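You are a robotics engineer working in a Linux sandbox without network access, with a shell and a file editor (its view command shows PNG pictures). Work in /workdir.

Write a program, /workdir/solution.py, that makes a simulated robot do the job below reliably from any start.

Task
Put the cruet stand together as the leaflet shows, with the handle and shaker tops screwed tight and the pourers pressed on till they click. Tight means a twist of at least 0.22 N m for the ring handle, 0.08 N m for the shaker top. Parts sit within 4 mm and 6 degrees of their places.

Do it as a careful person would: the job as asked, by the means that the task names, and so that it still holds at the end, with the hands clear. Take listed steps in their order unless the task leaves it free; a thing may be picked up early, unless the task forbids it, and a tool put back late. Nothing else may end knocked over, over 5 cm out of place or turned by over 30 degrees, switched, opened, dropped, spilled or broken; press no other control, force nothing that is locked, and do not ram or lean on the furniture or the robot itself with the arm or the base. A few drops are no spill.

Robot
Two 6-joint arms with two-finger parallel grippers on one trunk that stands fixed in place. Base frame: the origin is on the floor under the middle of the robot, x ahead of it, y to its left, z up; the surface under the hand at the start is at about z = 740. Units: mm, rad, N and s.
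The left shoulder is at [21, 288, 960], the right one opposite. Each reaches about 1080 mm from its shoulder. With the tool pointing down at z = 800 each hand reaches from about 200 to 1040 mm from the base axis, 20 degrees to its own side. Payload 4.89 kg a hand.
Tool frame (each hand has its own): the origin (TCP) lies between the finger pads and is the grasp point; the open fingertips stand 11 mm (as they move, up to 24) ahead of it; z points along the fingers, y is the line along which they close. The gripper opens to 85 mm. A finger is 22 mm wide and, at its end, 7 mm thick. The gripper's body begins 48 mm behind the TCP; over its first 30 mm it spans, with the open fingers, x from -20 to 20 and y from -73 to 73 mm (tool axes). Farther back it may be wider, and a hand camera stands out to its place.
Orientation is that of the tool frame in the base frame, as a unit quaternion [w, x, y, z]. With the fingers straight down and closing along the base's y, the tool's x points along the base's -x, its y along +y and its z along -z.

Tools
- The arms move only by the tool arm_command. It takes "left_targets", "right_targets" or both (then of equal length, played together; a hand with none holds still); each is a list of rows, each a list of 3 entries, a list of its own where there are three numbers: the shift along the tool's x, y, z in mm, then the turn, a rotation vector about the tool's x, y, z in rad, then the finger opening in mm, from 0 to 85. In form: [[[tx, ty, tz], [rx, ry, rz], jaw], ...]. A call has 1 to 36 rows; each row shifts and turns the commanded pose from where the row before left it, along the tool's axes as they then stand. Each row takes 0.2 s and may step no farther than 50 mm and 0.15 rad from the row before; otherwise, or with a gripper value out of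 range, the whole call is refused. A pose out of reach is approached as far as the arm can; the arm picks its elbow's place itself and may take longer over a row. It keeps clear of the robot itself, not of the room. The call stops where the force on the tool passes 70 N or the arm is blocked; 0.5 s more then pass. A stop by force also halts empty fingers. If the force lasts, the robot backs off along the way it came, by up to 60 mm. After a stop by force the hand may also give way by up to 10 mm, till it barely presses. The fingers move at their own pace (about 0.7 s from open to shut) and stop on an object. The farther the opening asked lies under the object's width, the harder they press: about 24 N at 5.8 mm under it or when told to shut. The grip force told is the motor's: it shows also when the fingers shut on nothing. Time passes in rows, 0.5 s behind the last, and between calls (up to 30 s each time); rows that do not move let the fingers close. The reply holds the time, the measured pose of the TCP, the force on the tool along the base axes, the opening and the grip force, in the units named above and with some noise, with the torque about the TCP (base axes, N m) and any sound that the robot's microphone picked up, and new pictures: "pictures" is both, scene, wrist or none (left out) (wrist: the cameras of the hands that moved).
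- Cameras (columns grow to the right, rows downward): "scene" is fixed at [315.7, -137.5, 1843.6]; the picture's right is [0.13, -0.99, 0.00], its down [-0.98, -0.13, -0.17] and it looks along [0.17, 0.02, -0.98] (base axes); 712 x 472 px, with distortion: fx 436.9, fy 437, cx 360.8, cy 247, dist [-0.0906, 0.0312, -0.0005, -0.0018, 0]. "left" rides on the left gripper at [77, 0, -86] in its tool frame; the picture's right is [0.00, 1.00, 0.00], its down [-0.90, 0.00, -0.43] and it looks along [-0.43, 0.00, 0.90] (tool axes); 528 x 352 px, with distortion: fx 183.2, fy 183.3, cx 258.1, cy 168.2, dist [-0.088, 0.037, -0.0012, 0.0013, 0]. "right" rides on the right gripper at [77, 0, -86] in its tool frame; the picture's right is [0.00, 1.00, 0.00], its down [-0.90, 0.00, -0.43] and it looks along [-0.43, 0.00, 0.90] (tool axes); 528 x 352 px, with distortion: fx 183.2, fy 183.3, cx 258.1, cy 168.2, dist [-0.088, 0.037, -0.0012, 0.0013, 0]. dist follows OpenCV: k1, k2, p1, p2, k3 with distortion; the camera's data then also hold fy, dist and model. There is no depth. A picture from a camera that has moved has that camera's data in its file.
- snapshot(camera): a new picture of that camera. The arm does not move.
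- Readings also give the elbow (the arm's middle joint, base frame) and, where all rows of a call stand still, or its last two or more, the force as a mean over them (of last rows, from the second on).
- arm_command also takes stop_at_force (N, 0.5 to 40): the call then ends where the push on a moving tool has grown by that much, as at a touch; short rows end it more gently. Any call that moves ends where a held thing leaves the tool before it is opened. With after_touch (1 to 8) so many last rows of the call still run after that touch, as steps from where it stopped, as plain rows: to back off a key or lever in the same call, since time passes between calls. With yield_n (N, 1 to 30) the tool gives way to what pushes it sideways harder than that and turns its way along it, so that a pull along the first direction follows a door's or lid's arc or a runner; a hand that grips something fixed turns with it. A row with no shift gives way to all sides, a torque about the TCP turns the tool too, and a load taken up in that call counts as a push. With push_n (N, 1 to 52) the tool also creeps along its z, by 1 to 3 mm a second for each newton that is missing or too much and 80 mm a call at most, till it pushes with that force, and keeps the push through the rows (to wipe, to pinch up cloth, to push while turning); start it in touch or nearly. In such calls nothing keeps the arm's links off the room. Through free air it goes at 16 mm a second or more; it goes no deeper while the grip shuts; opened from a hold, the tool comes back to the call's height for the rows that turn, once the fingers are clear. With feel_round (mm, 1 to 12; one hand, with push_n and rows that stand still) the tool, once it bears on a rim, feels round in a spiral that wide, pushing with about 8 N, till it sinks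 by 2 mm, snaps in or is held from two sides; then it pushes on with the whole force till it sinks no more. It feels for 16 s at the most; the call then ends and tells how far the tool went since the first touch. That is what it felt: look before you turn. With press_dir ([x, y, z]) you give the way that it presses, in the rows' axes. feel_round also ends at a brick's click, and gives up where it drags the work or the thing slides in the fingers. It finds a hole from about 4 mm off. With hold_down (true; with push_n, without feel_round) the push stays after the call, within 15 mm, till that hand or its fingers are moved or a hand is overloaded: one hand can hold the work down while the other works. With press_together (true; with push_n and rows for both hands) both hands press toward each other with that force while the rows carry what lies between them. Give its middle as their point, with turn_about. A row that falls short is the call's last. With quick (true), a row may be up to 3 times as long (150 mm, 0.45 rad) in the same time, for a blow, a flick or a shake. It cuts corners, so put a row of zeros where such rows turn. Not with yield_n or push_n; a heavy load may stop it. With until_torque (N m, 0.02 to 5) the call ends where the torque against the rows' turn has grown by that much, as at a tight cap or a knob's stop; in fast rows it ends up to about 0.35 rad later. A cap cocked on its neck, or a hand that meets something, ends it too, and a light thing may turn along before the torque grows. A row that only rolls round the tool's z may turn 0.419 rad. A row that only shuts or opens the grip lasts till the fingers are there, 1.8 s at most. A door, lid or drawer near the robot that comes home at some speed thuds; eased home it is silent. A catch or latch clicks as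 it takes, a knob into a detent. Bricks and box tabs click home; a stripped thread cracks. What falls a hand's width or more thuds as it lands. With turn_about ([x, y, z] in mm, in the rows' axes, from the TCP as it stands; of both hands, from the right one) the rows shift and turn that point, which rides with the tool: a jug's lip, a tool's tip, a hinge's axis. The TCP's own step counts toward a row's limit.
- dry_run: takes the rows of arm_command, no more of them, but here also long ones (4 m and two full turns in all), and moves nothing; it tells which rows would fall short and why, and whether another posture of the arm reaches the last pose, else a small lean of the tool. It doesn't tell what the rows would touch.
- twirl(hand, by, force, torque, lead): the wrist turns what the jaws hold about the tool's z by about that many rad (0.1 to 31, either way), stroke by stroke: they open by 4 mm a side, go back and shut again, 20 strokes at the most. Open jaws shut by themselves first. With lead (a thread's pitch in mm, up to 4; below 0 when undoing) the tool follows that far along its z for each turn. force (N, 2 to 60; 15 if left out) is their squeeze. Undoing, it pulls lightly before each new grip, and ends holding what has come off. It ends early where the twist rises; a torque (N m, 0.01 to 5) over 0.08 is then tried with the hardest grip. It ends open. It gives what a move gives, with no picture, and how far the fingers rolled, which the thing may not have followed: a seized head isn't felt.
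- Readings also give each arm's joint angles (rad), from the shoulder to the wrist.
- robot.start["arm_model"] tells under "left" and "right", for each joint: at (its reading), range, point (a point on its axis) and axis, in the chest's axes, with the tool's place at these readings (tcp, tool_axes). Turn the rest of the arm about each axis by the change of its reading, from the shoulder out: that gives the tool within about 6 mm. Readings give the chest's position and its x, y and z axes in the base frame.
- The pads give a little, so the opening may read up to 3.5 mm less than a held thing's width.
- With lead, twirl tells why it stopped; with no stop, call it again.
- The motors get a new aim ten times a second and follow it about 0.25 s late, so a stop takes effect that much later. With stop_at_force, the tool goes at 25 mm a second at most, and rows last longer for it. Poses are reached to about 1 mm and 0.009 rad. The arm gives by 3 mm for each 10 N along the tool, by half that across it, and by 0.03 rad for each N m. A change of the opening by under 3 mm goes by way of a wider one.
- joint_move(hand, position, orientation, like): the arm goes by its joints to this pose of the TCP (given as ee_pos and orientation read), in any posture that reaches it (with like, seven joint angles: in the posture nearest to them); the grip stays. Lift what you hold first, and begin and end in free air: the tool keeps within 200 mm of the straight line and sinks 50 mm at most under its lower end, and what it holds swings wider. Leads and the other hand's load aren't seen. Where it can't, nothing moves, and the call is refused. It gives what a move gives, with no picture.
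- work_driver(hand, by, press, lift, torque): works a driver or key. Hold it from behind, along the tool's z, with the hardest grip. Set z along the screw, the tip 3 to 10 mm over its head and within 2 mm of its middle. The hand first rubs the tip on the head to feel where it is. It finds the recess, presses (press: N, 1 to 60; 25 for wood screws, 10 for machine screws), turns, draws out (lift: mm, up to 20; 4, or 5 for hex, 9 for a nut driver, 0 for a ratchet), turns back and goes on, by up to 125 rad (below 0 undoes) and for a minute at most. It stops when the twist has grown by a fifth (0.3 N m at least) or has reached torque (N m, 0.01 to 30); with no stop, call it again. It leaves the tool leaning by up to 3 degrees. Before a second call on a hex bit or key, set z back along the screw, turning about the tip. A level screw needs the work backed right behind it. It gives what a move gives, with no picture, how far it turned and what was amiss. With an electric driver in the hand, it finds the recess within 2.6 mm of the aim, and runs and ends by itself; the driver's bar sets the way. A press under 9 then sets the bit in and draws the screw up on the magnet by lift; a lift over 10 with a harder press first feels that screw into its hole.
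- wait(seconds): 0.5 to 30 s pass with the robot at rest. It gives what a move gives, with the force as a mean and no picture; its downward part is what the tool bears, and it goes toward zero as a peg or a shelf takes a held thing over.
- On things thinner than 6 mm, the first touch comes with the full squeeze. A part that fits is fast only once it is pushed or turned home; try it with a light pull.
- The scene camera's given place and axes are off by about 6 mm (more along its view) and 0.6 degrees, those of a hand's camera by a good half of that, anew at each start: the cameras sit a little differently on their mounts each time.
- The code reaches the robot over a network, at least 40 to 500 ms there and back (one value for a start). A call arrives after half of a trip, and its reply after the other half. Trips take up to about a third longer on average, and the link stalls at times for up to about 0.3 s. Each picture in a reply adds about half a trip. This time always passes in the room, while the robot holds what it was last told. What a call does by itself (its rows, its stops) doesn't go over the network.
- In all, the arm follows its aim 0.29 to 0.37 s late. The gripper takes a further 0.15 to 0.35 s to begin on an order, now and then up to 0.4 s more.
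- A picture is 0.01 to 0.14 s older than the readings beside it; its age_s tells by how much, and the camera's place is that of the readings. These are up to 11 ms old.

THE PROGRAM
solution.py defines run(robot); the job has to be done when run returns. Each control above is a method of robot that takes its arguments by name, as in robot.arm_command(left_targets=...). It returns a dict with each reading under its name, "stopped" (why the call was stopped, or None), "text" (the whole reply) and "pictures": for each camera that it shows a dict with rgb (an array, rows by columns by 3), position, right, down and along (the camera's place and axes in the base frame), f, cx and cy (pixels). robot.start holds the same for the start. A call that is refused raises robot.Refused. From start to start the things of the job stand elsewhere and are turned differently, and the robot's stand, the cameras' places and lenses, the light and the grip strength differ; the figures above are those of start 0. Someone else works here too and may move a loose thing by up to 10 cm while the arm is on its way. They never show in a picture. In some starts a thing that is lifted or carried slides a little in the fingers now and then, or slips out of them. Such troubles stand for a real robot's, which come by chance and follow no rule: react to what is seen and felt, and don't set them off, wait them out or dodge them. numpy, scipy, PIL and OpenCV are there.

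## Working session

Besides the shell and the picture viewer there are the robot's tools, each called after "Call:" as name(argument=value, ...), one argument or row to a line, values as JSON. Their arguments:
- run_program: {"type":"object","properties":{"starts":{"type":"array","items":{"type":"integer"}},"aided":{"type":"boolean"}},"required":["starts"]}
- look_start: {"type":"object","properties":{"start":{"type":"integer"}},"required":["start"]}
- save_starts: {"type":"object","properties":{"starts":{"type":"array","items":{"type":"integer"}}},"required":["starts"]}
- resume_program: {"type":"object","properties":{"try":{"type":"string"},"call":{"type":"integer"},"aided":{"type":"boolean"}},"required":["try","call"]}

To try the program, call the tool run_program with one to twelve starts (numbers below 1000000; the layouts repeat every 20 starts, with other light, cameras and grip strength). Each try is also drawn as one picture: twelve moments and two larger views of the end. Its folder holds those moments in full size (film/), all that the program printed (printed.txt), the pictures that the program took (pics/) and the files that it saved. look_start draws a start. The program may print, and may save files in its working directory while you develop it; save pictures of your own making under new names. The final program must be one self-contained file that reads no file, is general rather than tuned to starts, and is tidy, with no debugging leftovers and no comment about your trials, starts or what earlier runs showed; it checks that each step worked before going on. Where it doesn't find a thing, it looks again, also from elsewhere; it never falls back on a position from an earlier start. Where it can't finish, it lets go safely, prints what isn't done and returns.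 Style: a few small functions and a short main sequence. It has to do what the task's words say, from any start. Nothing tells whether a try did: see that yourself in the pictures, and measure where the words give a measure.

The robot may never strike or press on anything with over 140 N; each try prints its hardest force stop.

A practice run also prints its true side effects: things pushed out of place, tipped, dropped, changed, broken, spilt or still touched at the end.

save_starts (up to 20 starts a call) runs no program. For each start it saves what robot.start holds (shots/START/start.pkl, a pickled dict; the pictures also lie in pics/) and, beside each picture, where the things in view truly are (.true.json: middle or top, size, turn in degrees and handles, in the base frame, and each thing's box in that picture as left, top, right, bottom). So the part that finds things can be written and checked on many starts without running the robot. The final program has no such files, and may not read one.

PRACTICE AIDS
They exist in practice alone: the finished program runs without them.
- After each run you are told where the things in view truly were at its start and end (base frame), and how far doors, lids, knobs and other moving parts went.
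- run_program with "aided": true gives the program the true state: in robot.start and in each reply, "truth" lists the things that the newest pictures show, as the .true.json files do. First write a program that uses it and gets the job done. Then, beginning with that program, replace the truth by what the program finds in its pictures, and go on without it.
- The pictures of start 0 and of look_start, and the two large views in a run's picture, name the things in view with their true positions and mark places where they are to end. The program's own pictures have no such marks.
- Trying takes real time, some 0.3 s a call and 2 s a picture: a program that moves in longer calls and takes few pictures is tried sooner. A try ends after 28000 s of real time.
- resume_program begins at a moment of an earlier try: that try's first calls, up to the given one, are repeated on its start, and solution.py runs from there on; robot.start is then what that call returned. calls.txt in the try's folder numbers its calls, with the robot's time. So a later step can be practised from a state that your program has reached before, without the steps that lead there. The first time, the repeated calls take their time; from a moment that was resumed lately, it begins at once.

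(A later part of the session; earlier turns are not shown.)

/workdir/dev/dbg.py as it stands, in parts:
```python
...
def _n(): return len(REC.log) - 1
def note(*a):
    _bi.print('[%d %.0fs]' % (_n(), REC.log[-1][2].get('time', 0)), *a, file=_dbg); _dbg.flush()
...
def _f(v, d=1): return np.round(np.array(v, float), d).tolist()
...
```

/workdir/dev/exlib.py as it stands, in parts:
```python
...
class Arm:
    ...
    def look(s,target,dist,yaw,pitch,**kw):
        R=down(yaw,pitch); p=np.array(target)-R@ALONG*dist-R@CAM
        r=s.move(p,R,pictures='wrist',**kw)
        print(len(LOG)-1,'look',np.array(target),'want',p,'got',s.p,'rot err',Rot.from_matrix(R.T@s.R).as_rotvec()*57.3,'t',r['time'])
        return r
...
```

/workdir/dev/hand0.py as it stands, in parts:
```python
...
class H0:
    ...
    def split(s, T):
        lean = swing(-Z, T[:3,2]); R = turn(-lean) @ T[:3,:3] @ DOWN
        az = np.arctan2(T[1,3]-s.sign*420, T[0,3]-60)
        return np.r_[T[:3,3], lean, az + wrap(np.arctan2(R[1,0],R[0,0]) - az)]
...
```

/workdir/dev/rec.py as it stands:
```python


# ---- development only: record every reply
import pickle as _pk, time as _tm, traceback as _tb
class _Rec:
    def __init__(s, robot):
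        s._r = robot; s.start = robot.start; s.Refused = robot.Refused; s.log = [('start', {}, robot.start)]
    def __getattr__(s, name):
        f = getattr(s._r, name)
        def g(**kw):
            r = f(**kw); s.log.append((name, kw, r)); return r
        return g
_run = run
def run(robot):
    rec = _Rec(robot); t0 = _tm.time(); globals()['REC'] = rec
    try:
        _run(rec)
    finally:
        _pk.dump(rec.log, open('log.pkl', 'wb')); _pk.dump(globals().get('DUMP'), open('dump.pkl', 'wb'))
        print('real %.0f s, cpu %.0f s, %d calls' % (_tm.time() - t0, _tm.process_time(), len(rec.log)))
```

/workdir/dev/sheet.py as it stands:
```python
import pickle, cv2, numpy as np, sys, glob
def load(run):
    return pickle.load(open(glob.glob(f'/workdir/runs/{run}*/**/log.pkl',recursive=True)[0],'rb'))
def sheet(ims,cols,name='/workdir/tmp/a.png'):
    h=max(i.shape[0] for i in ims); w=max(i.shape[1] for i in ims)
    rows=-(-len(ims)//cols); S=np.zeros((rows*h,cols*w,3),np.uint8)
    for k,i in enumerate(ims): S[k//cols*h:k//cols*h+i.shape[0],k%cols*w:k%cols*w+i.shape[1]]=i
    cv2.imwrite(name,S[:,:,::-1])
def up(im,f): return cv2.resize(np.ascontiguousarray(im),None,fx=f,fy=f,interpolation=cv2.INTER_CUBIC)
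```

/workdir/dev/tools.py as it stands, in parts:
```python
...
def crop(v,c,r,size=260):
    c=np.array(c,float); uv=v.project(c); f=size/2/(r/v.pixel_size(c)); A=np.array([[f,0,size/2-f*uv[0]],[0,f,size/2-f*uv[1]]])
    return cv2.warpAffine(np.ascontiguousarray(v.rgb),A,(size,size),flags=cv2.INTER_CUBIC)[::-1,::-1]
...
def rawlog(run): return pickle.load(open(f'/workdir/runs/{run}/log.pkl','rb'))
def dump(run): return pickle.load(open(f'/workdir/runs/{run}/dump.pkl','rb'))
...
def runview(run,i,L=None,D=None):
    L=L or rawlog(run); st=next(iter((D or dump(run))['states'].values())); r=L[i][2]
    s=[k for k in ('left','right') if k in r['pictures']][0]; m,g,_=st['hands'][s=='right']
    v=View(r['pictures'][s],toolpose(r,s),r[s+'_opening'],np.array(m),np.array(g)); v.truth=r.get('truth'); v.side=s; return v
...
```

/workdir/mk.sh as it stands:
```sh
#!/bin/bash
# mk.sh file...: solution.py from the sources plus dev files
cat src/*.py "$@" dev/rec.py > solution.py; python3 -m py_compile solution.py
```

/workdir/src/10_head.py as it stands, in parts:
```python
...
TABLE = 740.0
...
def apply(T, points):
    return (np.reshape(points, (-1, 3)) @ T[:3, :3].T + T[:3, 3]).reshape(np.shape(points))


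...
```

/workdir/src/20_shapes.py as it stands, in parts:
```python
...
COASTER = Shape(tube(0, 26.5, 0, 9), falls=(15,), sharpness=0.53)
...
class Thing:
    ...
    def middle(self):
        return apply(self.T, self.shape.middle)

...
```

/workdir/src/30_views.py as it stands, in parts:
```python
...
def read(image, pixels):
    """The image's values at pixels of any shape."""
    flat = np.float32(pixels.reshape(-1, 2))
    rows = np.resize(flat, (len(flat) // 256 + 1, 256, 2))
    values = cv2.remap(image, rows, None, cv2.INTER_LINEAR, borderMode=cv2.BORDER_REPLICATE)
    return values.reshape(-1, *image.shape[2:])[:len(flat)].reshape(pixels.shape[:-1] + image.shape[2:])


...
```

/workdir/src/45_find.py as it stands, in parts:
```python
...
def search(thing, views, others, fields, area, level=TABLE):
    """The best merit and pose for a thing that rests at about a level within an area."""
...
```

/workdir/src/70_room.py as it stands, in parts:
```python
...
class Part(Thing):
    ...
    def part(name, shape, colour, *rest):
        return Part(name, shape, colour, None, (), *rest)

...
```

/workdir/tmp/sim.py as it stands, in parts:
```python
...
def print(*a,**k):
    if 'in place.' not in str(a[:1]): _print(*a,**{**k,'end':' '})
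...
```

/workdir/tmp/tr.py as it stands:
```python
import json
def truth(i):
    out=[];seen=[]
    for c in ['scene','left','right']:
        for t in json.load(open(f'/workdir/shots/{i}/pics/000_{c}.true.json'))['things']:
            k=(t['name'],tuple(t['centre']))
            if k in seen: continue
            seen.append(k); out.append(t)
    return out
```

View /workdir/runs/027_start230/film.png

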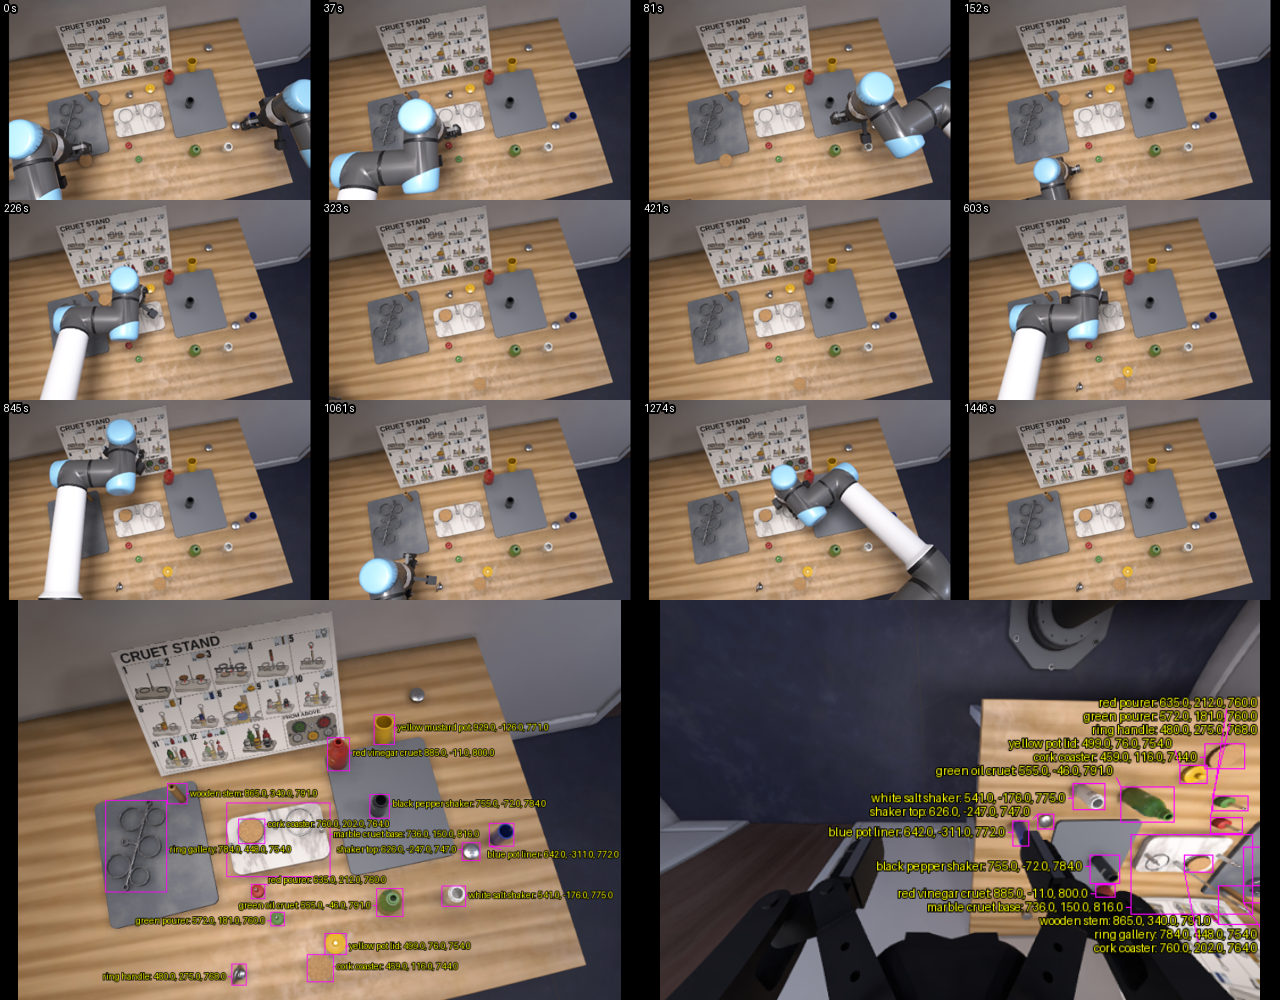

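```bash
cd /workdir; grep -H "confirm .* coaster" runs/02[3-7]_*/debug.txt | grep " err " | sed 's/runs\///; s/\/debug.txt:/ /' | python3 -c "
import sys,re
rows=[]
for l in sys.stdin:
    m=re.search(r'^(\S+) \[(\d+) .*coaster (\w+) \[(.*?)\] lean (\S+) merit (\[.*\]) err (\[.*?\])',l)
    if not m: continue
    mer=eval(m[6]); z=float(m[4].split(',')[2]); rows.append((sum(a for a,b in mer)/len(mer),m[1],m[2],m[3],z,[a for a,b in mer],m[7]))
rows.sort()
print(len(rows),'on wood',sum(r[4]<746 for r in rows))
for r in rows[:32]: print('%.2f'%r[0],*r[1:])
"; echo; sed -n '/PUSHED/,$p' runs/027_start226/debug.txt | cut -c1-200 | sed 's/, /,/g; s/\.0\([],]\)/\1/g' | head -24; echo; for r in 221 222 229 238; do echo == $r; grep "handle\|held\|before" runs/027_start$r/debug.txt | tail -12 | cut -c1-200 | sed 's/, /,/g; s/\.0\([],]\)/\1/g'; done
```

```text
150 on wood 90
0.00 026_start308 57 False 753.5 [-0.0, -0.0] [0.6, -0.6, 0.5]
0.00 026_start308 57 False 753.5 [-0.0, -0.0] [0.6, -0.6, 0.5]
0.23 027_start230 112 False 744.5 [0.29, 0.17] [1.0, -1.0, 0.5]
0.23 027_start230 112 False 744.5 [0.29, 0.17] [1.0, -1.0, 0.5]
0.26 027_start230 311 False 744.5 [0.28, 0.24] [0.3, 0.9, 0.5]
0.26 027_start230 311 False 744.5 [0.28, 0.24] [0.3, 0.9, 0.5]
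0.34 026_start313 75 False 744.5 [0.4, 0.27] [0.1, -0.3, 0.5]
0.34 026_start313 75 False 744.5 [0.4, 0.27] [0.1, -0.3, 0.5]
0.34 027_start230 149 False 744.5 [0.48, 0.2] [-0.1, 0.3, 0.5]
0.34 027_start230 149 False 744.5 [0.48, 0.2] [-0.1, 0.3, 0.5]
0.35 023_start13 76 False 744.5 [0.69, 0.02] [0.6, -0.9, 0.5]
0.35 023_start13 76 False 744.5 [0.69, 0.02] [0.6, -0.9, 0.5]
0.36 026_start313 112 True 744.5 [0.36, 0.37] [-0.1, -0.1, 0.5]
0.36 026_start313 112 True 744.5 [0.37, 0.36] [-0.1, -0.1, 0.5]
0.36 026_start313 112 True 744.5 [0.37, 0.36] [-0.1, -0.1, 0.5]
0.38 027_start238 61 False 744.5 [0.5, 0.25] [0.3, -0.5, 0.5]
0.38 027_start238 61 False 744.5 [0.5, 0.25] [0.3, -0.5, 0.5]
0.39 026_start316 73 True 744.5 [0.42, 0.36] [0.8, -0.3, 0.5]
0.39 026_start316 73 True 744.5 [0.42, 0.36] [0.8, -0.3, 0.5]
0.42 026_start307 76 True 744.5 [0.44, 0.39] [0.4, 0.6, 0.5]
0.43 023_start3 95 True 751.6 [0.48, 0.38] [-0.0, -0.3, 1.6]
0.44 023_start3 95 True 751.9 [0.48, 0.4] [-0.2, -0.5, 1.9]
0.44 024_start102 74 True 744.5 [0.51, 0.37] [0.4, 0.4, 0.5]
0.44 024_start102 74 True 744.5 [0.51, 0.37] [0.5, 0.4, 0.5]
0.45 027_start229 51 False 744.5 [0.89, 0.01] [-0.4, -0.2, 0.5]
0.45 027_start229 51 False 744.5 [0.89, 0.01] [-0.4, -0.2, 0.5]
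0.52 026_start303 100 True 750.1 [0.53, 0.5] [0.4, 0.0, 0.1]
0.52 026_start303 100 True 750.1 [0.54, 0.5] [0.4, 0.0, 0.1]
0.52 026_start306 51 True 744.5 [0.71, 0.33] [0.4, 0.5, 0.5]
0.55 027_start238 98 True 744.5 [0.74, 0.36] [0.3, -0.3, 0.5]
0.55 027_start238 98 True 744.5 [0.74, 0.36] [0.3, -0.3, 0.5]
0.57 023_start6 50 True 744.5 [0.78, 0.37] [0.2, 0.2, 0.5]

[154 428s] PUSHED mode 2
[160 445s]   find True [('ring handle',([413,127,749],103))]
[160 445s] Laying the ring handle on a free spot.
[160 445s] pick ring handle [413,127.2,748.6] lean 103 left tilt 103 w24/40
[169 483s]   confirm ring handle True [414,126.8,748.4] lean 102.5 merit [[1.28,97],[1.11,107],[1.07,105],[1.12,108]] err [1,-0.2,0.4] tilt 102
[176 493s]   picked True opening 23.8
[180 503s]   before err [0.1,-0.2,0.6] tilt 103 lean 103.1
[184 512s] -- ring handle 
[184 512s] Laying the ring handle on a free spot.
[184 512s] pick ring handle [510,95,748.6] lean 103 left tilt 103 w24/40
[194 547s]   confirm ring handle True [510.8,92.5,748.4] lean 102.6 merit [[1.33,99],[1.01,104],[1.04,107],[1.06,104]] err [-0.2,-0.5,0.4] tilt 102
[199 556s]   picked True opening 23.4
[203 563s]   before err [-0.1,0.4,0.4] tilt 103 lean 103.1
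[207 571s] -- ring handle 
[207 571s] Laying the ring handle on a free spot.
[207 571s] pick ring handle [510,95,748.6] lean 103 left tilt 103 w24/40
[216 605s]   confirm ring handle True [510.4,96.8,748.2] lean 102.1 merit [[1.41,93],[1.08,106],[1.11,110],[1.16,101]] err [0.4,-0.2,0.2] tilt 102
[221 615s]   picked True opening 24.3
[225 621s]   before err [-0.7,-0.1,0.1] tilt 103 lean 102.9
[229 629s] -- ring handle 
[229 629s] Laying the ring handle on a free spot.
[229 629s] pick ring handle [510,95,748.6] lean 103 left tilt 103 w24/40
[239 665s]   confirm ring handle True [509,94.7,748.4] lean 102.5 merit [[1.32,97],[1.07,108],[1.06,108],[1.11,107]] err [-1,-0.3,0.4] tilt 102
[243 673s]   picked True opening 24.0

== 221
[137 378s]   before err [-0.2,0.1,0.3] tilt 0 lean 0.4
[147 415s] -- ring handle 
[151 436s]   confirm ring handle True [504.4,190.1,768] lean 0.0 merit [[0.67,101],[0.52,98]] err [0.4,0.1,-0] tilt 0
[151 436s]   find True [('ring handle',([504,190,768],0))]
[163 475s]   find True [('ring handle',([520,223,749],104))]
[163 475s] pick ring handle [519.8,222.8,749.1] lean 104 left tilt 50 w24/40
[172 512s]   confirm ring handle True [519.7,222.7,748.3] lean 102.3 merit [[1.29,94],[0.98,105],[1.13,97],[1.09,69]] err [-0.3,-0.3,0.3] tilt 102
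[180 532s]   before err [-0,-0.3,-0] tilt 1 lean 0.3
[189 556s]   stand ring handle off [0.1,0.7,-0]  err [0,-0.7,-4] tilt 0
[189 556s] -- ring handle seated
[243 708s]   stand ring handle off [-0.2,0.5,-0]  err [0.2,-0.4,-0] tilt 0
[243 708s] The ring handle is in place.
== 222
[165 470s] Laying the ring handle on a free spot.
[165 470s] pick ring handle [360,243.5,748.6] lean 103 left tilt 103 w24/40
[174 504s]   confirm ring handle True [360.1,244.3,748.5] lean 102.9 merit [[1.09,108],[1.16,109],[0.93,104]] err [0.1,0.3,0.5] tilt 102
[184 526s]   before err [0.8,-0.9,0.8] tilt 102 lean 102.8
[188 535s] -- ring handle 
[188 535s] pick ring handle [405,115,748.6] lean 103 left tilt 60 w24/40
[197 567s]   confirm ring handle True [405.2,113.9,748.7] lean 103.3 merit [[1.31,95],[0.95,106],[0.99,107],[0.85,106]] err [-0.8,-0.1,0.7] tilt 102
[205 586s]   before err [-0.1,-0.3,-0.8] tilt 1 lean 0.3
[216 613s]   stand ring handle off [-0.2,0.6,-0]  err [-0.1,-0,-4] tilt 0
[216 613s] -- ring handle seated
[272 769s]   stand ring handle off [-0.3,-0.1,-0]  err [-0.8,-0.2,-0] tilt 0
[272 769s] The ring handle is in place.
== 229
[190 574s]   confirm ring handle True [630.9,83.5,748.8] lean 103.6 merit [[1.19,97],[0.94,107],[1.1,108],[0.81,108]] err [0.9,-0.5,0.8] tilt 102
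[198 592s]   before err [-0.4,1.1,0.7] tilt 102 lean 103.0
[202 600s] -- ring handle 
[202 600s] pick ring handle [675,25,748.6] lean 103 left tilt 60 w24/40
[211 631s]   confirm ring handle True [675.6,25.1,748.5] lean 102.9 merit [[1.23,99],[1,107],[1.04,108],[0.85,108]] err [0.6,0.1,0.5] tilt 102
[220 650s]   before err [-0.5,0.3,-0.5] tilt 1 lean 0.4
[220 650s] The ring handle has slid in the fingers.
[220 650s]   held err [-2.6,-0.8,0.5] tilt 1 lean 5.7
[228 673s]   stand ring handle off [0.4,0.4,-0]  err [0.6,-0.6,-4] tilt 0
[228 673s] -- ring handle seated
[274 811s]   stand ring handle off [0,-0,-0]  err [0.3,-0.4,-0] tilt 0
[274 811s] The ring handle is in place.
== 238
[106 355s]   before err [-0.2,0,-0.1] tilt 0 lean 0.2
[128 412s]   before err [0.1,-0.2,0.1] tilt 0 lean 0.2
[151 474s]   before err [-0.4,0.5,0] tilt 1 lean 0.4
[175 551s]   before err [-0,0.1,0.1] tilt 0 lean 0.1
[184 587s] -- ring handle 
[184 587s] pick ring handle [589.3,287.7,748.7] lean 103 left tilt 70 w24/40
[193 624s]   confirm ring handle True [590,286.9,748.7] lean 103.2 merit [[1.24,100],[1.13,108],[1.07,113],[0.97,109]] err [1,0.9,0.7] tilt 102
[200 643s]   before err [-0.7,-0.1,-0.9] tilt 1 lean 0.2
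[208 668s]   stand ring handle off [0,0.9,-0]  err [0.8,-0.6,-4] tilt 0
[208 668s] -- ring handle seated
[261 819s]   stand ring handle off [0,-0,-0]  err [0,-0.1,-0] tilt 0
[261 819s] The ring handle is in place.
```

```bash
cd /workdir; cat > dev/cork.py <<'E'


# ---- development only: the coasters alone, with extra looks at those on the wood
def to_do(room): return [p for p in list(room.parts.values())[:2] if not p.done] if _n() < 165 else []
_pick_up, _looked = pick_up, []
def pick_up(room, part, plan):
    if part.middle[2] < 748 and part not in _looked:
        _looked.append(part); point = np.array([*part.middle[:2], TABLE])
        for roll in (-2.1, 0, 2.1): room.look(plan.hand, point, roll, 200)
        note('FAR', part.name, _f(part.middle))
    return _pick_up(room, part, plan)
E
./mk.sh dev/dbg.py dev/cork.py
```

```text
(no output)
```

Call:
run_program(
  starts=[230,313,316,238,307,102,13,306],
  aided=true,
)

```text
start 230: the program ran to its end; ended at 431 s after 178 calls; force stops 0; side effects: none; picture: runs/028_start230/film.png
truly, at the start (base frame, mm): marble cruet base middle [736.0, 150.0, 816.0], turned -90.0 degrees; ring gallery middle [784.0, 448.0, 754.0], turned -21.0 degrees; wooden stem middle [865.0, 340.0, 791.0], turned -87.0 degrees; cork coaster middle [853.0, 282.0, 749.0], turned 61.0 degrees; green oil cruet middle [555.0, -46.0, 791.0], turned -97.0 degrees; cork coaster middle [610.0, 393.0, 751.0], turned 115.0 degrees; red vinegar cruet middle [885.0, -11.0, 800.0], turned -166.0 degrees; white salt shaker middle [541.0, -176.0, 775.0], turned -65.0 degrees; black pepper shaker middle [755.0, -72.0, 784.0], turned -178.0 degrees; yellow mustard pot middle [929.0, -126.0, 771.0], turned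 177.0 degrees; blue pot liner middle [642.0, -311.0, 772.0], turned -146.0 degrees; yellow pot lid middle [864.0, 77.0, 754.0], turned 36.0 degrees; ring handle middle [851.0, 170.0, 768.0], turned 118.0 degrees; green pourer middle [572.0, 181.0, 760.0], turned -150.0 degrees; red pourer middle [635.0, 212.0, 760.0], turned 179.0 degrees; shaker top middle [626.0, -247.0, 747.0], turned 77.0 degrees
truly, at the end (base frame, mm): marble cruet base middle [736.0, 150.0, 816.0], turned -90.0 degrees; ring gallery middle [784.0, 448.0, 754.0], turned -21.0 degrees; wooden stem middle [865.0, 340.0, 791.0], turned -87.0 degrees; cork coaster middle [460.0, 116.0, 744.0], turned 122.0 degrees; green oil cruet middle [555.0, -46.0, 791.0], turned -97.0 degrees; cork coaster middle [760.0, 202.0, 764.0], turned 70.0 degrees; red vinegar cruet middle [885.0, -11.0, 800.0], turned -166.0 degrees; white salt shaker middle [541.0, -176.0, 775.0], turned -65.0 degrees; black pepper shaker middle [755.0, -72.0, 784.0], turned -178.0 degrees; yellow mustard pot middle [929.0, -126.0, 771.0], turned 177.0 degrees; blue pot liner middle [642.0, -311.0, 772.0], turned -146.0 degrees; yellow pot lid middle [499.0, 75.0, 754.0], turned 111.0 degrees; ring handle middle [479.0, 275.0, 768.0], turned 150.0 degrees; green pourer middle [572.0, 181.0, 760.0], turned -150.0 degrees; red pourer middle [635.0, 212.0, 760.0], turned 179.0 degrees; shaker top middle [626.0, -247.0, 747.0], turned 77.0 degrees
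[41] Standing the left coaster on a free spot.
[93] Standing the right coaster on a free spot.
[121] The right coaster is not where it was seen; looking for it.
[127] Standing the lid on a free spot.
[146] Standing the ring handle on a free spot.
[164] Trouble: no hand can get at the right coaster.
[178] real 457 s, cpu 34 s, 179 calls

start 313: the program ran to its end; ended at 497 s after 176 calls; force stops 0; side effects: none; picture: runs/028_start313/film.png
truly, at the start (base frame, mm): marble cruet base middle [732.0, 121.0, 816.0], turned -9.0 degrees; ring gallery middle [682.0, 513.0, 754.0], turned 30.0 degrees; wooden stem middle [787.0, 349.0, 791.0], turned -74.0 degrees; cork coaster middle [687.0, 347.0, 753.0], turned 158.0 degrees; green oil cruet middle [670.0, -352.0, 791.0], turned 57.0 degrees; cork coaster middle [507.0, 142.0, 744.0], turned -16.0 degrees; red vinegar cruet middle [678.0, -10.0, 791.0], turned -149.0 degrees; white salt shaker middle [532.0, -294.0, 775.0], turned 116.0 degrees; black pepper shaker middle [873.0, -280.0, 775.0], turned -172.0 degrees; yellow mustard pot middle [804.0, -39.0, 776.0], turned 14.0 degrees; blue pot liner middle [462.0, -65.0, 772.0], turned 39.0 degrees; yellow pot lid middle [938.0, -162.0, 754.0], turned -133.0 degrees; ring handle middle [579.0, 67.0, 768.0], turned -13.0 degrees; green pourer middle [521.0, 3.0, 760.0], turned 36.0 degrees; red pourer middle [720.0, -86.0, 769.0], turned -15.0 degrees; shaker top middle [512.0, -226.0, 747.0], turned -15.0 degrees
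truly, at the end (base frame, mm): marble cruet base middle [732.0, 121.0, 816.0], turned -9.0 degrees; ring gallery middle [682.0, 513.0, 754.0], turned 30.0 degrees; wooden stem middle [787.0, 349.0, 791.0], turned -74.0 degrees; cork coaster middle [684.0, 153.0, 764.0], turned -165.0 degrees; green oil cruet middle [670.0, -352.0, 791.0], turned 57.0 degrees; cork coaster middle [507.0, 142.0, 744.0], turned -16.0 degrees; red vinegar cruet middle [678.0, -10.0, 791.0], turned -149.0 degrees; white salt shaker middle [532.0, -294.0, 775.0], turned 116.0 degrees; black pepper shaker middle [873.0, -280.0, 775.0], turned -172.0 degrees; yellow mustard pot middle [804.0, -39.0, 776.0], turned 14.0 degrees; blue pot liner middle [462.0, -65.0, 772.0], turned 39.0 degrees; yellow pot lid middle [938.0, -162.0, 754.0], turned -133.0 degrees; ring handle middle [579.0, 67.0, 768.0], turned -13.0 degrees; green pourer middle [521.0, 3.0, 760.0], turned 36.0 degrees; red pourer middle [720.0, -86.0, 769.0], turned -15.0 degrees; shaker top middle [512.0, -226.0, 747.0], turned -15.0 degrees
[107] The right coaster is not where it was seen; looking for it.
[144] The right coaster is not where it was seen; looking for it.
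[176] real 487 s, cpu 49 s, 177 calls

start 316: the program ran to its end; ended at 300 s after 123 calls; force stops 0; side effects: none; picture: runs/028_start316/film.png
truly, at the start (base frame, mm): marble cruet base middle [617.0, 146.0, 816.0], turned -91.0 degrees; ring gallery middle [558.0, 572.0, 752.0], turned -134.0 degrees; wooden stem middle [732.0, 399.0, 791.0], turned -75.0 degrees; cork coaster middle [484.0, 164.0, 744.0], turned 133.0 degrees; green oil cruet middle [680.0, -116.0, 800.0], turned -130.0 degrees; cork coaster middle [558.0, 365.0, 753.0], turned 149.0 degrees; red vinegar cruet middle [764.0, -2.0, 800.0], turned 29.0 degrees; white salt shaker middle [430.0, -44.0, 775.0], turned -175.0 degrees; black pepper shaker middle [486.0, -101.0, 775.0], turned -73.0 degrees; yellow mustard pot middle [732.0, 98.0, 767.0], turned 43.0 degrees; blue pot liner middle [762.0, 210.0, 772.0], turned -86.0 degrees; yellow pot lid middle [557.0, -106.0, 763.0], turned 81.0 degrees; ring handle middle [479.0, 253.0, 768.0], turned 119.0 degrees; green pourer middle [976.0, -103.0, 760.0], turned -100.0 degrees; red pourer middle [490.0, 65.0, 760.0], turned -171.0 degrees; shaker top middle [865.0, -286.0, 747.0], turned 105.0 degrees
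truly, at the end (base frame, mm): marble cruet base middle [617.0, 146.0, 816.0], turned -91.0 degrees; ring gallery middle [558.0, 572.0, 752.0], turned -134.0 degrees; wooden stem middle [732.0, 399.0, 791.0], turned -75.0 degrees; cork coaster middle [641.0, 94.0, 764.0], turned 118.0 degrees; green oil cruet middle [680.0, -116.0, 800.0], turned -130.0 degrees; cork coaster middle [641.0, 198.0, 764.0], turned 103.0 degrees; red vinegar cruet middle [764.0, -2.0, 800.0], turned 29.0 degrees; white salt shaker middle [430.0, -44.0, 775.0], turned -175.0 degrees; black pepper shaker middle [486.0, -101.0, 775.0], turned -73.0 degrees; yellow mustard pot middle [732.0, 98.0, 767.0], turned 43.0 degrees; blue pot liner middle [762.0, 210.0, 772.0], turned -86.0 degrees; yellow pot lid middle [557.0, -106.0, 763.0], turned 81.0 degrees; ring handle middle [479.0, 253.0, 768.0], turned 119.0 degrees; green pourer middle [976.0, -103.0, 760.0], turned -100.0 degrees; red pourer middle [490.0, 65.0, 760.0], turned -171.0 degrees; shaker top middle [865.0, -286.0, 747.0], turned 105.0 degrees
[81] The right coaster is not where it was seen; looking for it.
[87] Standing the right coaster on a free spot.
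[92] The right coaster is not where it was seen; looking for it.
[123] real 336 s, cpu 34 s, 124 calls

start 238: the program ran to its end; ended at 262 s after 101 calls; force stops 0; side effects: none; picture: runs/028_start238/film.png
truly, at the start (base frame, mm): marble cruet base middle [754.0, 150.0, 816.0], turned -91.0 degrees; ring gallery middle [709.0, 589.0, 752.0], turned 148.0 degrees; wooden stem middle [865.0, 390.0, 791.0], turned -80.0 degrees; cork coaster middle [601.0, 87.0, 744.0], turned 78.0 degrees; green oil cruet middle [904.0, -171.0, 800.0], turned -176.0 degrees; cork coaster middle [880.0, 190.0, 744.0], turned 158.0 degrees; red vinegar cruet middle [866.0, -95.0, 800.0], turned -90.0 degrees; white salt shaker middle [862.0, 86.0, 775.0], turned 155.0 degrees; black pepper shaker middle [761.0, -63.0, 784.0], turned -170.0 degrees; yellow mustard pot middle [871.0, -259.0, 767.0], turned -143.0 degrees; blue pot liner middle [628.0, 199.0, 772.0], turned -121.0 degrees; yellow pot lid middle [797.0, -258.0, 754.0], turned 168.0 degrees; ring handle middle [589.0, 286.0, 748.0], turned -39.0 degrees; green pourer middle [460.0, 76.0, 760.0], turned 147.0 degrees; red pourer middle [568.0, -299.0, 760.0], turned 132.0 degrees; shaker top middle [764.0, -127.0, 756.0], turned -65.0 degrees
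truly, at the end (base frame, mm): marble cruet base middle [754.0, 150.0, 816.0], turned -91.0 degrees; ring gallery middle [709.0, 589.0, 752.0], turned 148.0 degrees; wooden stem middle [865.0, 390.0, 791.0], turned -80.0 degrees; cork coaster middle [779.0, 201.0, 764.0], turned 62.0 degrees; green oil cruet middle [904.0, -171.0, 800.0], turned -176.0 degrees; cork coaster middle [777.0, 98.0, 764.0], turned 112.0 degrees; red vinegar cruet middle [866.0, -95.0, 800.0], turned -90.0 degrees; white salt shaker middle [862.0, 86.0, 775.0], turned 155.0 degrees; black pepper shaker middle [761.0, -63.0, 784.0], turned -170.0 degrees; yellow mustard pot middle [871.0, -259.0, 767.0], turned -143.0 degrees; blue pot liner middle [628.0, 199.0, 772.0], turned -121.0 degrees; yellow pot lid middle [797.0, -258.0, 754.0], turned 168.0 degrees; ring handle middle [589.0, 286.0, 748.0], turned -39.0 degrees; green pourer middle [460.0, 76.0, 760.0], turned 147.0 degrees; red pourer middle [568.0, -299.0, 760.0], turned 132.0 degrees; shaker top middle [764.0, -127.0, 756.0], turned -65.0 degrees
[101] real 298 s, cpu 26 s, 102 calls

start 307: the program ran to its end; ended at 272 s after 117 calls; force stops 0; side effects: none; picture: runs/028_start307/film.png
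truly, at the start (base frame, mm): marble cruet base middle [568.0, 91.0, 816.0], turned -88.0 degrees; ring gallery middle [672.0, 493.0, 753.0], turned 150.0 degrees; wooden stem middle [727.0, 285.0, 791.0], turned -89.0 degrees; cork coaster middle [424.0, 119.0, 744.0], turned 65.0 degrees; green oil cruet middle [723.0, -149.0, 800.0], turned 159.0 degrees; cork coaster middle [533.0, 266.0, 753.0], turned -146.0 degrees; red vinegar cruet middle [561.0, -72.0, 800.0], turned -56.0 degrees; white salt shaker middle [399.0, -116.0, 775.0], turned -152.0 degrees; black pepper shaker middle [593.0, -350.0, 775.0], turned 33.0 degrees; yellow mustard pot middle [643.0, -74.0, 776.0], turned 46.0 degrees; blue pot liner middle [701.0, -350.0, 772.0], turned 39.0 degrees; yellow pot lid middle [637.0, -150.0, 763.0], turned 169.0 degrees; ring handle middle [423.0, 247.0, 768.0], turned 51.0 degrees; green pourer middle [428.0, -180.0, 760.0], turned 124.0 degrees; red pourer middle [482.0, -241.0, 769.0], turned 103.0 degrees; shaker top middle [833.0, -162.0, 747.0], turned 151.0 degrees
truly, at the end (base frame, mm): marble cruet base middle [568.0, 91.0, 816.0], turned -88.0 degrees; ring gallery middle [672.0, 493.0, 753.0], turned 150.0 degrees; wooden stem middle [727.0, 285.0, 791.0], turned -89.0 degrees; cork coaster middle [596.0, 40.0, 764.0], turned 38.0 degrees; green oil cruet middle [723.0, -149.0, 800.0], turned 159.0 degrees; cork coaster middle [590.0, 143.0, 764.0], turned 174.0 degrees; red vinegar cruet middle [561.0, -72.0, 800.0], turned -56.0 degrees; white salt shaker middle [399.0, -116.0, 775.0], turned -152.0 degrees; black pepper shaker middle [593.0, -350.0, 775.0], turned 33.0 degrees; yellow mustard pot middle [643.0, -74.0, 776.0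], turned 46.0 degrees; blue pot liner middle [701.0, -350.0, 772.0], turned 39.0 degrees; yellow pot lid middle [637.0, -150.0, 763.0], turned 169.0 degrees; ring handle middle [423.0, 247.0, 768.0], turned 51.0 degrees; green pourer middle [428.0, -180.0, 760.0], turned 124.0 degrees; red pourer middle [482.0, -241.0, 769.0], turned 103.0 degrees; shaker top middle [833.0, -162.0, 747.0], turned 151.0 degrees
[52] The left coaster is not where it was seen; looking for it.
[117] real 312 s, cpu 27 s, 118 calls

start 102: the program ran to its end; ended at 271 s after 100 calls; force stops 0; side effects: none; picture: runs/028_start102/film.png
truly, at the start (base frame, mm): marble cruet base middle [586.0, 50.0, 816.0], turned -90.0 degrees; ring gallery middle [576.0, 423.0, 753.0], turned -141.0 degrees; wooden stem middle [722.0, 214.0, 791.0], turned -91.0 degrees; cork coaster middle [420.0, 54.0, 744.0], turned 128.0 degrees; green oil cruet middle [539.0, -303.0, 800.0], turned 3.0 degrees; cork coaster middle [636.0, 228.0, 753.0], turned -102.0 degrees; red vinegar cruet middle [644.0, -234.0, 800.0], turned -180.0 degrees; white salt shaker middle [723.0, -65.0, 778.0], turned 156.0 degrees; black pepper shaker middle [387.0, -127.0, 775.0], turned -85.0 degrees; yellow mustard pot middle [374.0, -37.0, 767.0], turned -155.0 degrees; blue pot liner middle [712.0, -23.0, 772.0], turned -175.0 degrees; yellow pot lid middle [737.0, 69.0, 754.0], turned -29.0 degrees; ring handle middle [403.0, 214.0, 768.0], turned 36.0 degrees; green pourer middle [428.0, -266.0, 760.0], turned -133.0 degrees; red pourer middle [561.0, -162.0, 769.0], turned 95.0 degrees; shaker top middle [888.0, -279.0, 747.0], turned -34.0 degrees
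truly, at the end (base frame, mm): marble cruet base middle [586.0, 50.0, 816.0], turned -90.0 degrees; ring gallery middle [576.0, 423.0, 753.0], turned -141.0 degrees; wooden stem middle [722.0, 214.0, 791.0], turned -91.0 degrees; cork coaster middle [610.0, -2.0, 764.0], turned 129.0 degrees; green oil cruet middle [539.0, -303.0, 800.0], turned 3.0 degrees; cork coaster middle [610.0, 101.0, 764.0], turned -132.0 degrees; red vinegar cruet middle [644.0, -234.0, 800.0], turned -180.0 degrees; white salt shaker middle [723.0, -65.0, 778.0], turned 156.0 degrees; black pepper shaker middle [387.0, -127.0, 775.0], turned -85.0 degrees; yellow mustard pot middle [374.0, -37.0, 767.0], turned -155.0 degrees; blue pot liner middle [712.0, -23.0, 772.0], turned -175.0 degrees; yellow pot lid middle [737.0, 69.0, 754.0], turned -29.0 degrees; ring handle middle [403.0, 214.0, 768.0], turned 36.0 degrees; green pourer middle [428.0, -266.0, 760.0], turned -133.0 degrees; red pourer middle [561.0, -162.0, 769.0], turned 95.0 degrees; shaker top middle [888.0, -279.0, 747.0], turned -34.0 degrees
[100] real 311 s, cpu 29 s, 101 calls

start 13: the program ran to its end; ended at 280 s after 115 calls; force stops 0; side effects: none; picture: runs/028_start13/film.png
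truly, at the start (base frame, mm): marble cruet base middle [732.0, 121.0, 816.0], turned -9.0 degrees; ring gallery middle [682.0, 513.0, 754.0], turned 30.0 degrees; wooden stem middle [787.0, 349.0, 791.0], turned -74.0 degrees; cork coaster middle [687.0, 347.0, 753.0], turned 158.0 degrees; green oil cruet middle [670.0, -352.0, 791.0], turned 57.0 degrees; cork coaster middle [507.0, 142.0, 744.0], turned -16.0 degrees; red vinegar cruet middle [678.0, -10.0, 791.0], turned -149.0 degrees; white salt shaker middle [532.0, -294.0, 775.0], turned 116.0 degrees; black pepper shaker middle [873.0, -280.0, 775.0], turned -172.0 degrees; yellow mustard pot middle [804.0, -39.0, 776.0], turned 14.0 degrees; blue pot liner middle [462.0, -65.0, 772.0], turned 39.0 degrees; yellow pot lid middle [938.0, -162.0, 754.0], turned -133.0 degrees; ring handle middle [579.0, 67.0, 768.0], turned -13.0 degrees; green pourer middle [521.0, 3.0, 760.0], turned 36.0 degrees; red pourer middle [720.0, -86.0, 769.0], turned -15.0 degrees; shaker top middle [512.0, -226.0, 747.0], turned -15.0 degrees
truly, at the end (base frame, mm): marble cruet base middle [732.0, 121.0, 816.0], turned -9.0 degrees; ring gallery middle [682.0, 513.0, 754.0], turned 30.0 degrees; wooden stem middle [787.0, 349.0, 791.0], turned -74.0 degrees; cork coaster middle [684.0, 153.0, 764.0], turned -149.0 degrees; green oil cruet middle [670.0, -352.0, 791.0], turned 57.0 degrees; cork coaster middle [787.0, 137.0, 764.0], turned -40.0 degrees; red vinegar cruet middle [678.0, -10.0, 791.0], turned -149.0 degrees; white salt shaker middle [532.0, -294.0, 775.0], turned 116.0 degrees; black pepper shaker middle [873.0, -280.0, 775.0], turned -172.0 degrees; yellow mustard pot middle [804.0, -39.0, 776.0],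 turned 14.0 degrees; blue pot liner middle [462.0, -65.0, 772.0], turned 39.0 degrees; yellow pot lid middle [938.0, -162.0, 754.0], turned -133.0 degrees; ring handle middle [579.0, 67.0, 768.0], turned -13.0 degrees; green pourer middle [521.0, 3.0, 760.0], turned 36.0 degrees; red pourer middle [720.0, -86.0, 769.0], turned -15.0 degrees; shaker top middle [512.0, -226.0, 747.0], turned -15.0 degrees
[52] The left coaster is not where it was seen; looking for it.
[115] real 314 s, cpu 27 s, 116 calls

start 306: the program ran to its end; ended at 260 s after 105 calls; force stops 0; side effects: none; picture: runs/028_start306/film.png
truly, at the start (base frame, mm): marble cruet base middle [738.0, 90.0, 816.0], turned -178.0 degrees; ring gallery middle [751.0, 386.0, 754.0], turned -88.0 degrees; wooden stem middle [824.0, 211.0, 791.0], turned -93.0 degrees; cork coaster middle [550.0, 24.0, 744.0], turned 177.0 degrees; green oil cruet middle [963.0, -218.0, 791.0], turned 146.0 degrees; cork coaster middle [557.0, 125.0, 744.0], turned 163.0 degrees; red vinegar cruet middle [453.0, -213.0, 791.0], turned -165.0 degrees; white salt shaker middle [727.0, -137.0, 784.0], turned 54.0 degrees; black pepper shaker middle [667.0, -277.0, 784.0], turned -102.0 degrees; yellow mustard pot middle [801.0, -162.0, 776.0], turned -23.0 degrees; blue pot liner middle [459.0, -47.0, 772.0], turned -76.0 degrees; yellow pot lid middle [681.0, -31.0, 754.0], turned 106.0 degrees; ring handle middle [462.0, 148.0, 768.0], turned 121.0 degrees; green pourer middle [742.0, -34.0, 760.0], turned -113.0 degrees; red pourer middle [642.0, -172.0, 769.0], turned 77.0 degrees; shaker top middle [476.0, -303.0, 747.0], turned -149.0 degrees
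truly, at the end (base frame, mm): marble cruet base middle [738.0, 90.0, 816.0], turned -178.0 degrees; ring gallery middle [751.0, 386.0, 754.0], turned -88.0 degrees; wooden stem middle [824.0, 211.0, 791.0], turned -93.0 degrees; cork coaster middle [792.0, 68.0, 764.0], turned 179.0 degrees; green oil cruet middle [963.0, -218.0, 791.0], turned 146.0 degrees; cork coaster middle [688.0, 65.0, 764.0], turned 135.0 degrees; red vinegar cruet middle [453.0, -213.0, 791.0], turned -165.0 degrees; white salt shaker middle [727.0, -137.0, 784.0], turned 54.0 degrees; black pepper shaker middle [667.0, -277.0, 784.0], turned -102.0 degrees; yellow mustard pot middle [801.0, -162.0, 776.0], turned -23.0 degrees; blue pot liner middle [459.0, -47.0, 772.0], turned -76.0 degrees; yellow pot lid middle [681.0, -31.0, 754.0], turned 106.0 degrees; ring handle middle [462.0, 148.0, 768.0], turned 121.0 degrees; green pourer middle [742.0, -34.0, 760.0], turned -113.0 degrees; red pourer middle [642.0, -172.0, 769.0], turned 77.0 degrees; shaker top middle [476.0, -303.0, 747.0], turned -149.0 degrees
[105] real 294 s, cpu 27 s, 106 calls
```

```bash
cd /workdir; python3 - <<'E'
exec(open('dev/tools.py').read())
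import pickle
pickle.dump(rawlog('028_start102')[0][2],open('tmp/start.pkl','wb'))
ims=[]
for run in ('028_start230','028_start313','028_start316','028_start307'):
    L=rawlog(run); D=dump(run); row=[]
    for n,name,T in D['fits']:
        if 'coaster' in name and ' ' not in name.split('coaster')[0].strip() and T[2,3]<742:
            ks=[k for k in range(n,max(n-16,0),-1) if L[k][2]['pictures']][:4]
            row=[(k,T) for k in ks]
            if run!='028_start230' or n>110: break
    for k,T in row[::-1]:
        v=runview(run,k,L,D); ims.append(np.ascontiguousarray(crop(v,apply(T,COASTER.middle),60,330)))
    print(run,[k for k,_ in row])
while len(ims)%4: ims.append(ims[0]*0)
cv2.imwrite('tmp/a.png',np.vstack([np.hstack(ims[i:i+4]) for i in range(0,len(ims),4)])[...,::-1])
E
grep -h "coaster" runs/028_start{230,313,316,307,13}/debug.txt | grep "confirm\|find " | grep -v "'base'" | cut -c1-170 | sed 's/, /,/g; s/\.0\([],]\)/\1/g'
```

```text
028_start230 [121, 118, 116, 114]
028_start313 [107, 104, 102, 100]
028_start316 [81, 78, 76, 74]
028_start307 [94, 91, 89, 87]
[47 108s]   confirm left coaster True [610.7,393.5,750.4] lean 12.7 merit [[1.3,73],[1.02,72]] err [0.7,0.5,-0.6] tilt 14
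[75 175s]   confirm left coaster True [540.1,314.3,744.5] lean 0.0 merit [[0.78,73],[0.93,73]] err [0.1,-0.7,0.5] tilt 0
[98 226s]   confirm right coaster True [853.3,282.2,749.3] lean 10.5 merit [[1.12,72],[0.81,74]] err [0.3,0.2,0.3] tilt 11
[121 285s]   confirm right coaster False [460,115,744.5] lean 0.0 merit [[0.31,73],[0.22,73]] err [0,-1,0.5] tilt 0
[121 285s]   find False [('right coaster',([460,115,744],0))]
[121 285s]   confirm right coaster False [460,115,744.5] lean 0.0 merit [[0.31,73],[0.22,73]] err [0,-1,0.5] tilt 0
[127 305s]   find True [('right coaster',([872,120,765],24))]
[132 322s]   confirm right coaster False [871.5,120.3,765.5] lean 23.9 merit [[-0.06,71],[0.02,75]] 
[132 322s]   find False [('right coaster',([872,120,765],24))]
[151 362s]   confirm right coaster False [871.5,120.3,765.5] lean 23.9 merit [[0.03,76],[0.04,58]] 
[151 362s]   find False [('right coaster',([872,120,765],24))]
[173 414s]   find True [('right coaster',([489,111,764],0))]
[77 204s]   confirm left coaster True [686.4,347.6,753.5] lean 0.0 merit [[1.51,74],[1.36,74]] err [-0.6,0.6,0.5] tilt 0
[107 277s]   confirm right coaster False [507.6,141.8,744.5] lean 0.0 merit [[0.37,74],[0.24,73]] err [0.6,-0.2,0.5] tilt 0
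[107 277s]   find False [('right coaster',([508,142,744],0))]
[107 277s]   confirm right coaster False [507.6,141.8,744.5] lean 0.0 merit [[0.37,74],[0.24,73]] err [0.6,-0.2,0.5] tilt 0
[113 297s]   find False [('right coaster',([508,142,744],0))]
[138 370s]   find True [('right coaster',([507,142,744],0))]
[144 394s]   confirm right coaster False [507.1,142.3,744.5] lean 0.0 merit [[0.32,73],[0.24,73]] err [0.1,0.3,0.5] tilt 0
[144 394s]   find False [('right coaster',([507,142,744],0))]
[144 394s]   confirm right coaster False [507.1,142.3,744.5] lean 0.0 merit [[0.32,73],[0.24,73]] err [0.1,0.3,0.5] tilt 0
[150 414s]   find False [('right coaster',([507,142,744],0)),('red pourer',([721,-86,769],0))]
[175 489s]   find True [('right coaster',([507,142,744],0))]
[51 119s]   confirm left coaster True [558.7,365.4,753.5] lean 0.0 merit [[1.53,74],[1.35,73]] err [0.7,0.4,0.5] tilt 0
[81 187s]   confirm right coaster False [484.6,163.5,744.5] lean 0.0 merit [[0.36,73],[0.3,73]] err [0.6,-0.5,0.5] tilt 0
[81 187s]   find False [('right coaster',([485,163,744],0))]
[81 187s]   confirm right coaster False [484.6,163.5,744.5] lean 0.0 merit [[0.36,73],[0.3,73]] err [0.6,-0.5,0.5] tilt 0
[87 207s]   find True [('right coaster',([763,168,800],37))]
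[92 223s]   confirm right coaster False [763.5,167.7,800.3] lean 36.6 merit [[0.08,76],[-0.01,66]] 
[92 223s]   find False [('right coaster',([763,168,800],37))]
[92 223s]   confirm right coaster False [763.5,167.7,800.3] lean 36.6 merit [[0.08,76],[-0.01,66]] 
[98 243s]   find True [('right coaster',([490,163,750],0))]
[103 260s]   confirm right coaster True [484.5,163.6,744.5] lean 0.0 merit [[0.48,73],[0.4,73]] err [0.5,-0.4,0.5] tilt 0
[103 260s]   find False [('right coaster',([485,164,745],0))]
[103 260s]   confirm right coaster True [484.6,163.6,744.5] lean 0.0 merit [[0.48,73],[0.4,73]] err [0.6,-0.4,0.5] tilt 0
[52 120s]   confirm left coaster False [532.9,266,753.5] lean 0.0 merit [[1.35,73],[-0.02,73]] err [-0.1,0,0.5] tilt 0
[52 120s]   find True [('left coaster',([533,267,754],0))]
[58 139s]   find True [('left coaster',([605,329,754],0))]
[63 155s]   confirm left coaster True [604.7,329.6,753.5] lean 0.0 merit [[1.51,73],[1.51,73]] err [-0.3,0.6,0.5] tilt 0
[94 227s]   confirm right coaster True [424.2,119.6,744.5] lean 0.0 merit [[0.6,73],[0.44,74]] err [0.2,0.6,0.5] tilt 0
[94 227s]   find True [('right coaster',([424,120,744],0))]
[52 125s]   confirm left coaster False [686.5,347.1,753.5] lean 0.0 merit [[1.53,74],[0,73]] err [-0.5,0.1,0.5] tilt 0
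[52 125s]   find True [('left coaster',([687,347,754],0))]
[58 144s]   find True [('left coaster',([739,374,754],0))]
[64 162s]   confirm left coaster True [739,373.5,753.5] lean 0.0 merit [[1.55,73],[1.52,73]] err [-0,0.5,0.5] tilt 0
[95 235s]   confirm right coaster True [507.1,141.7,744.5] lean 0.0 merit [[0.98,74],[0.74,73]] err [0.1,-0.3,0.5] tilt 0
```

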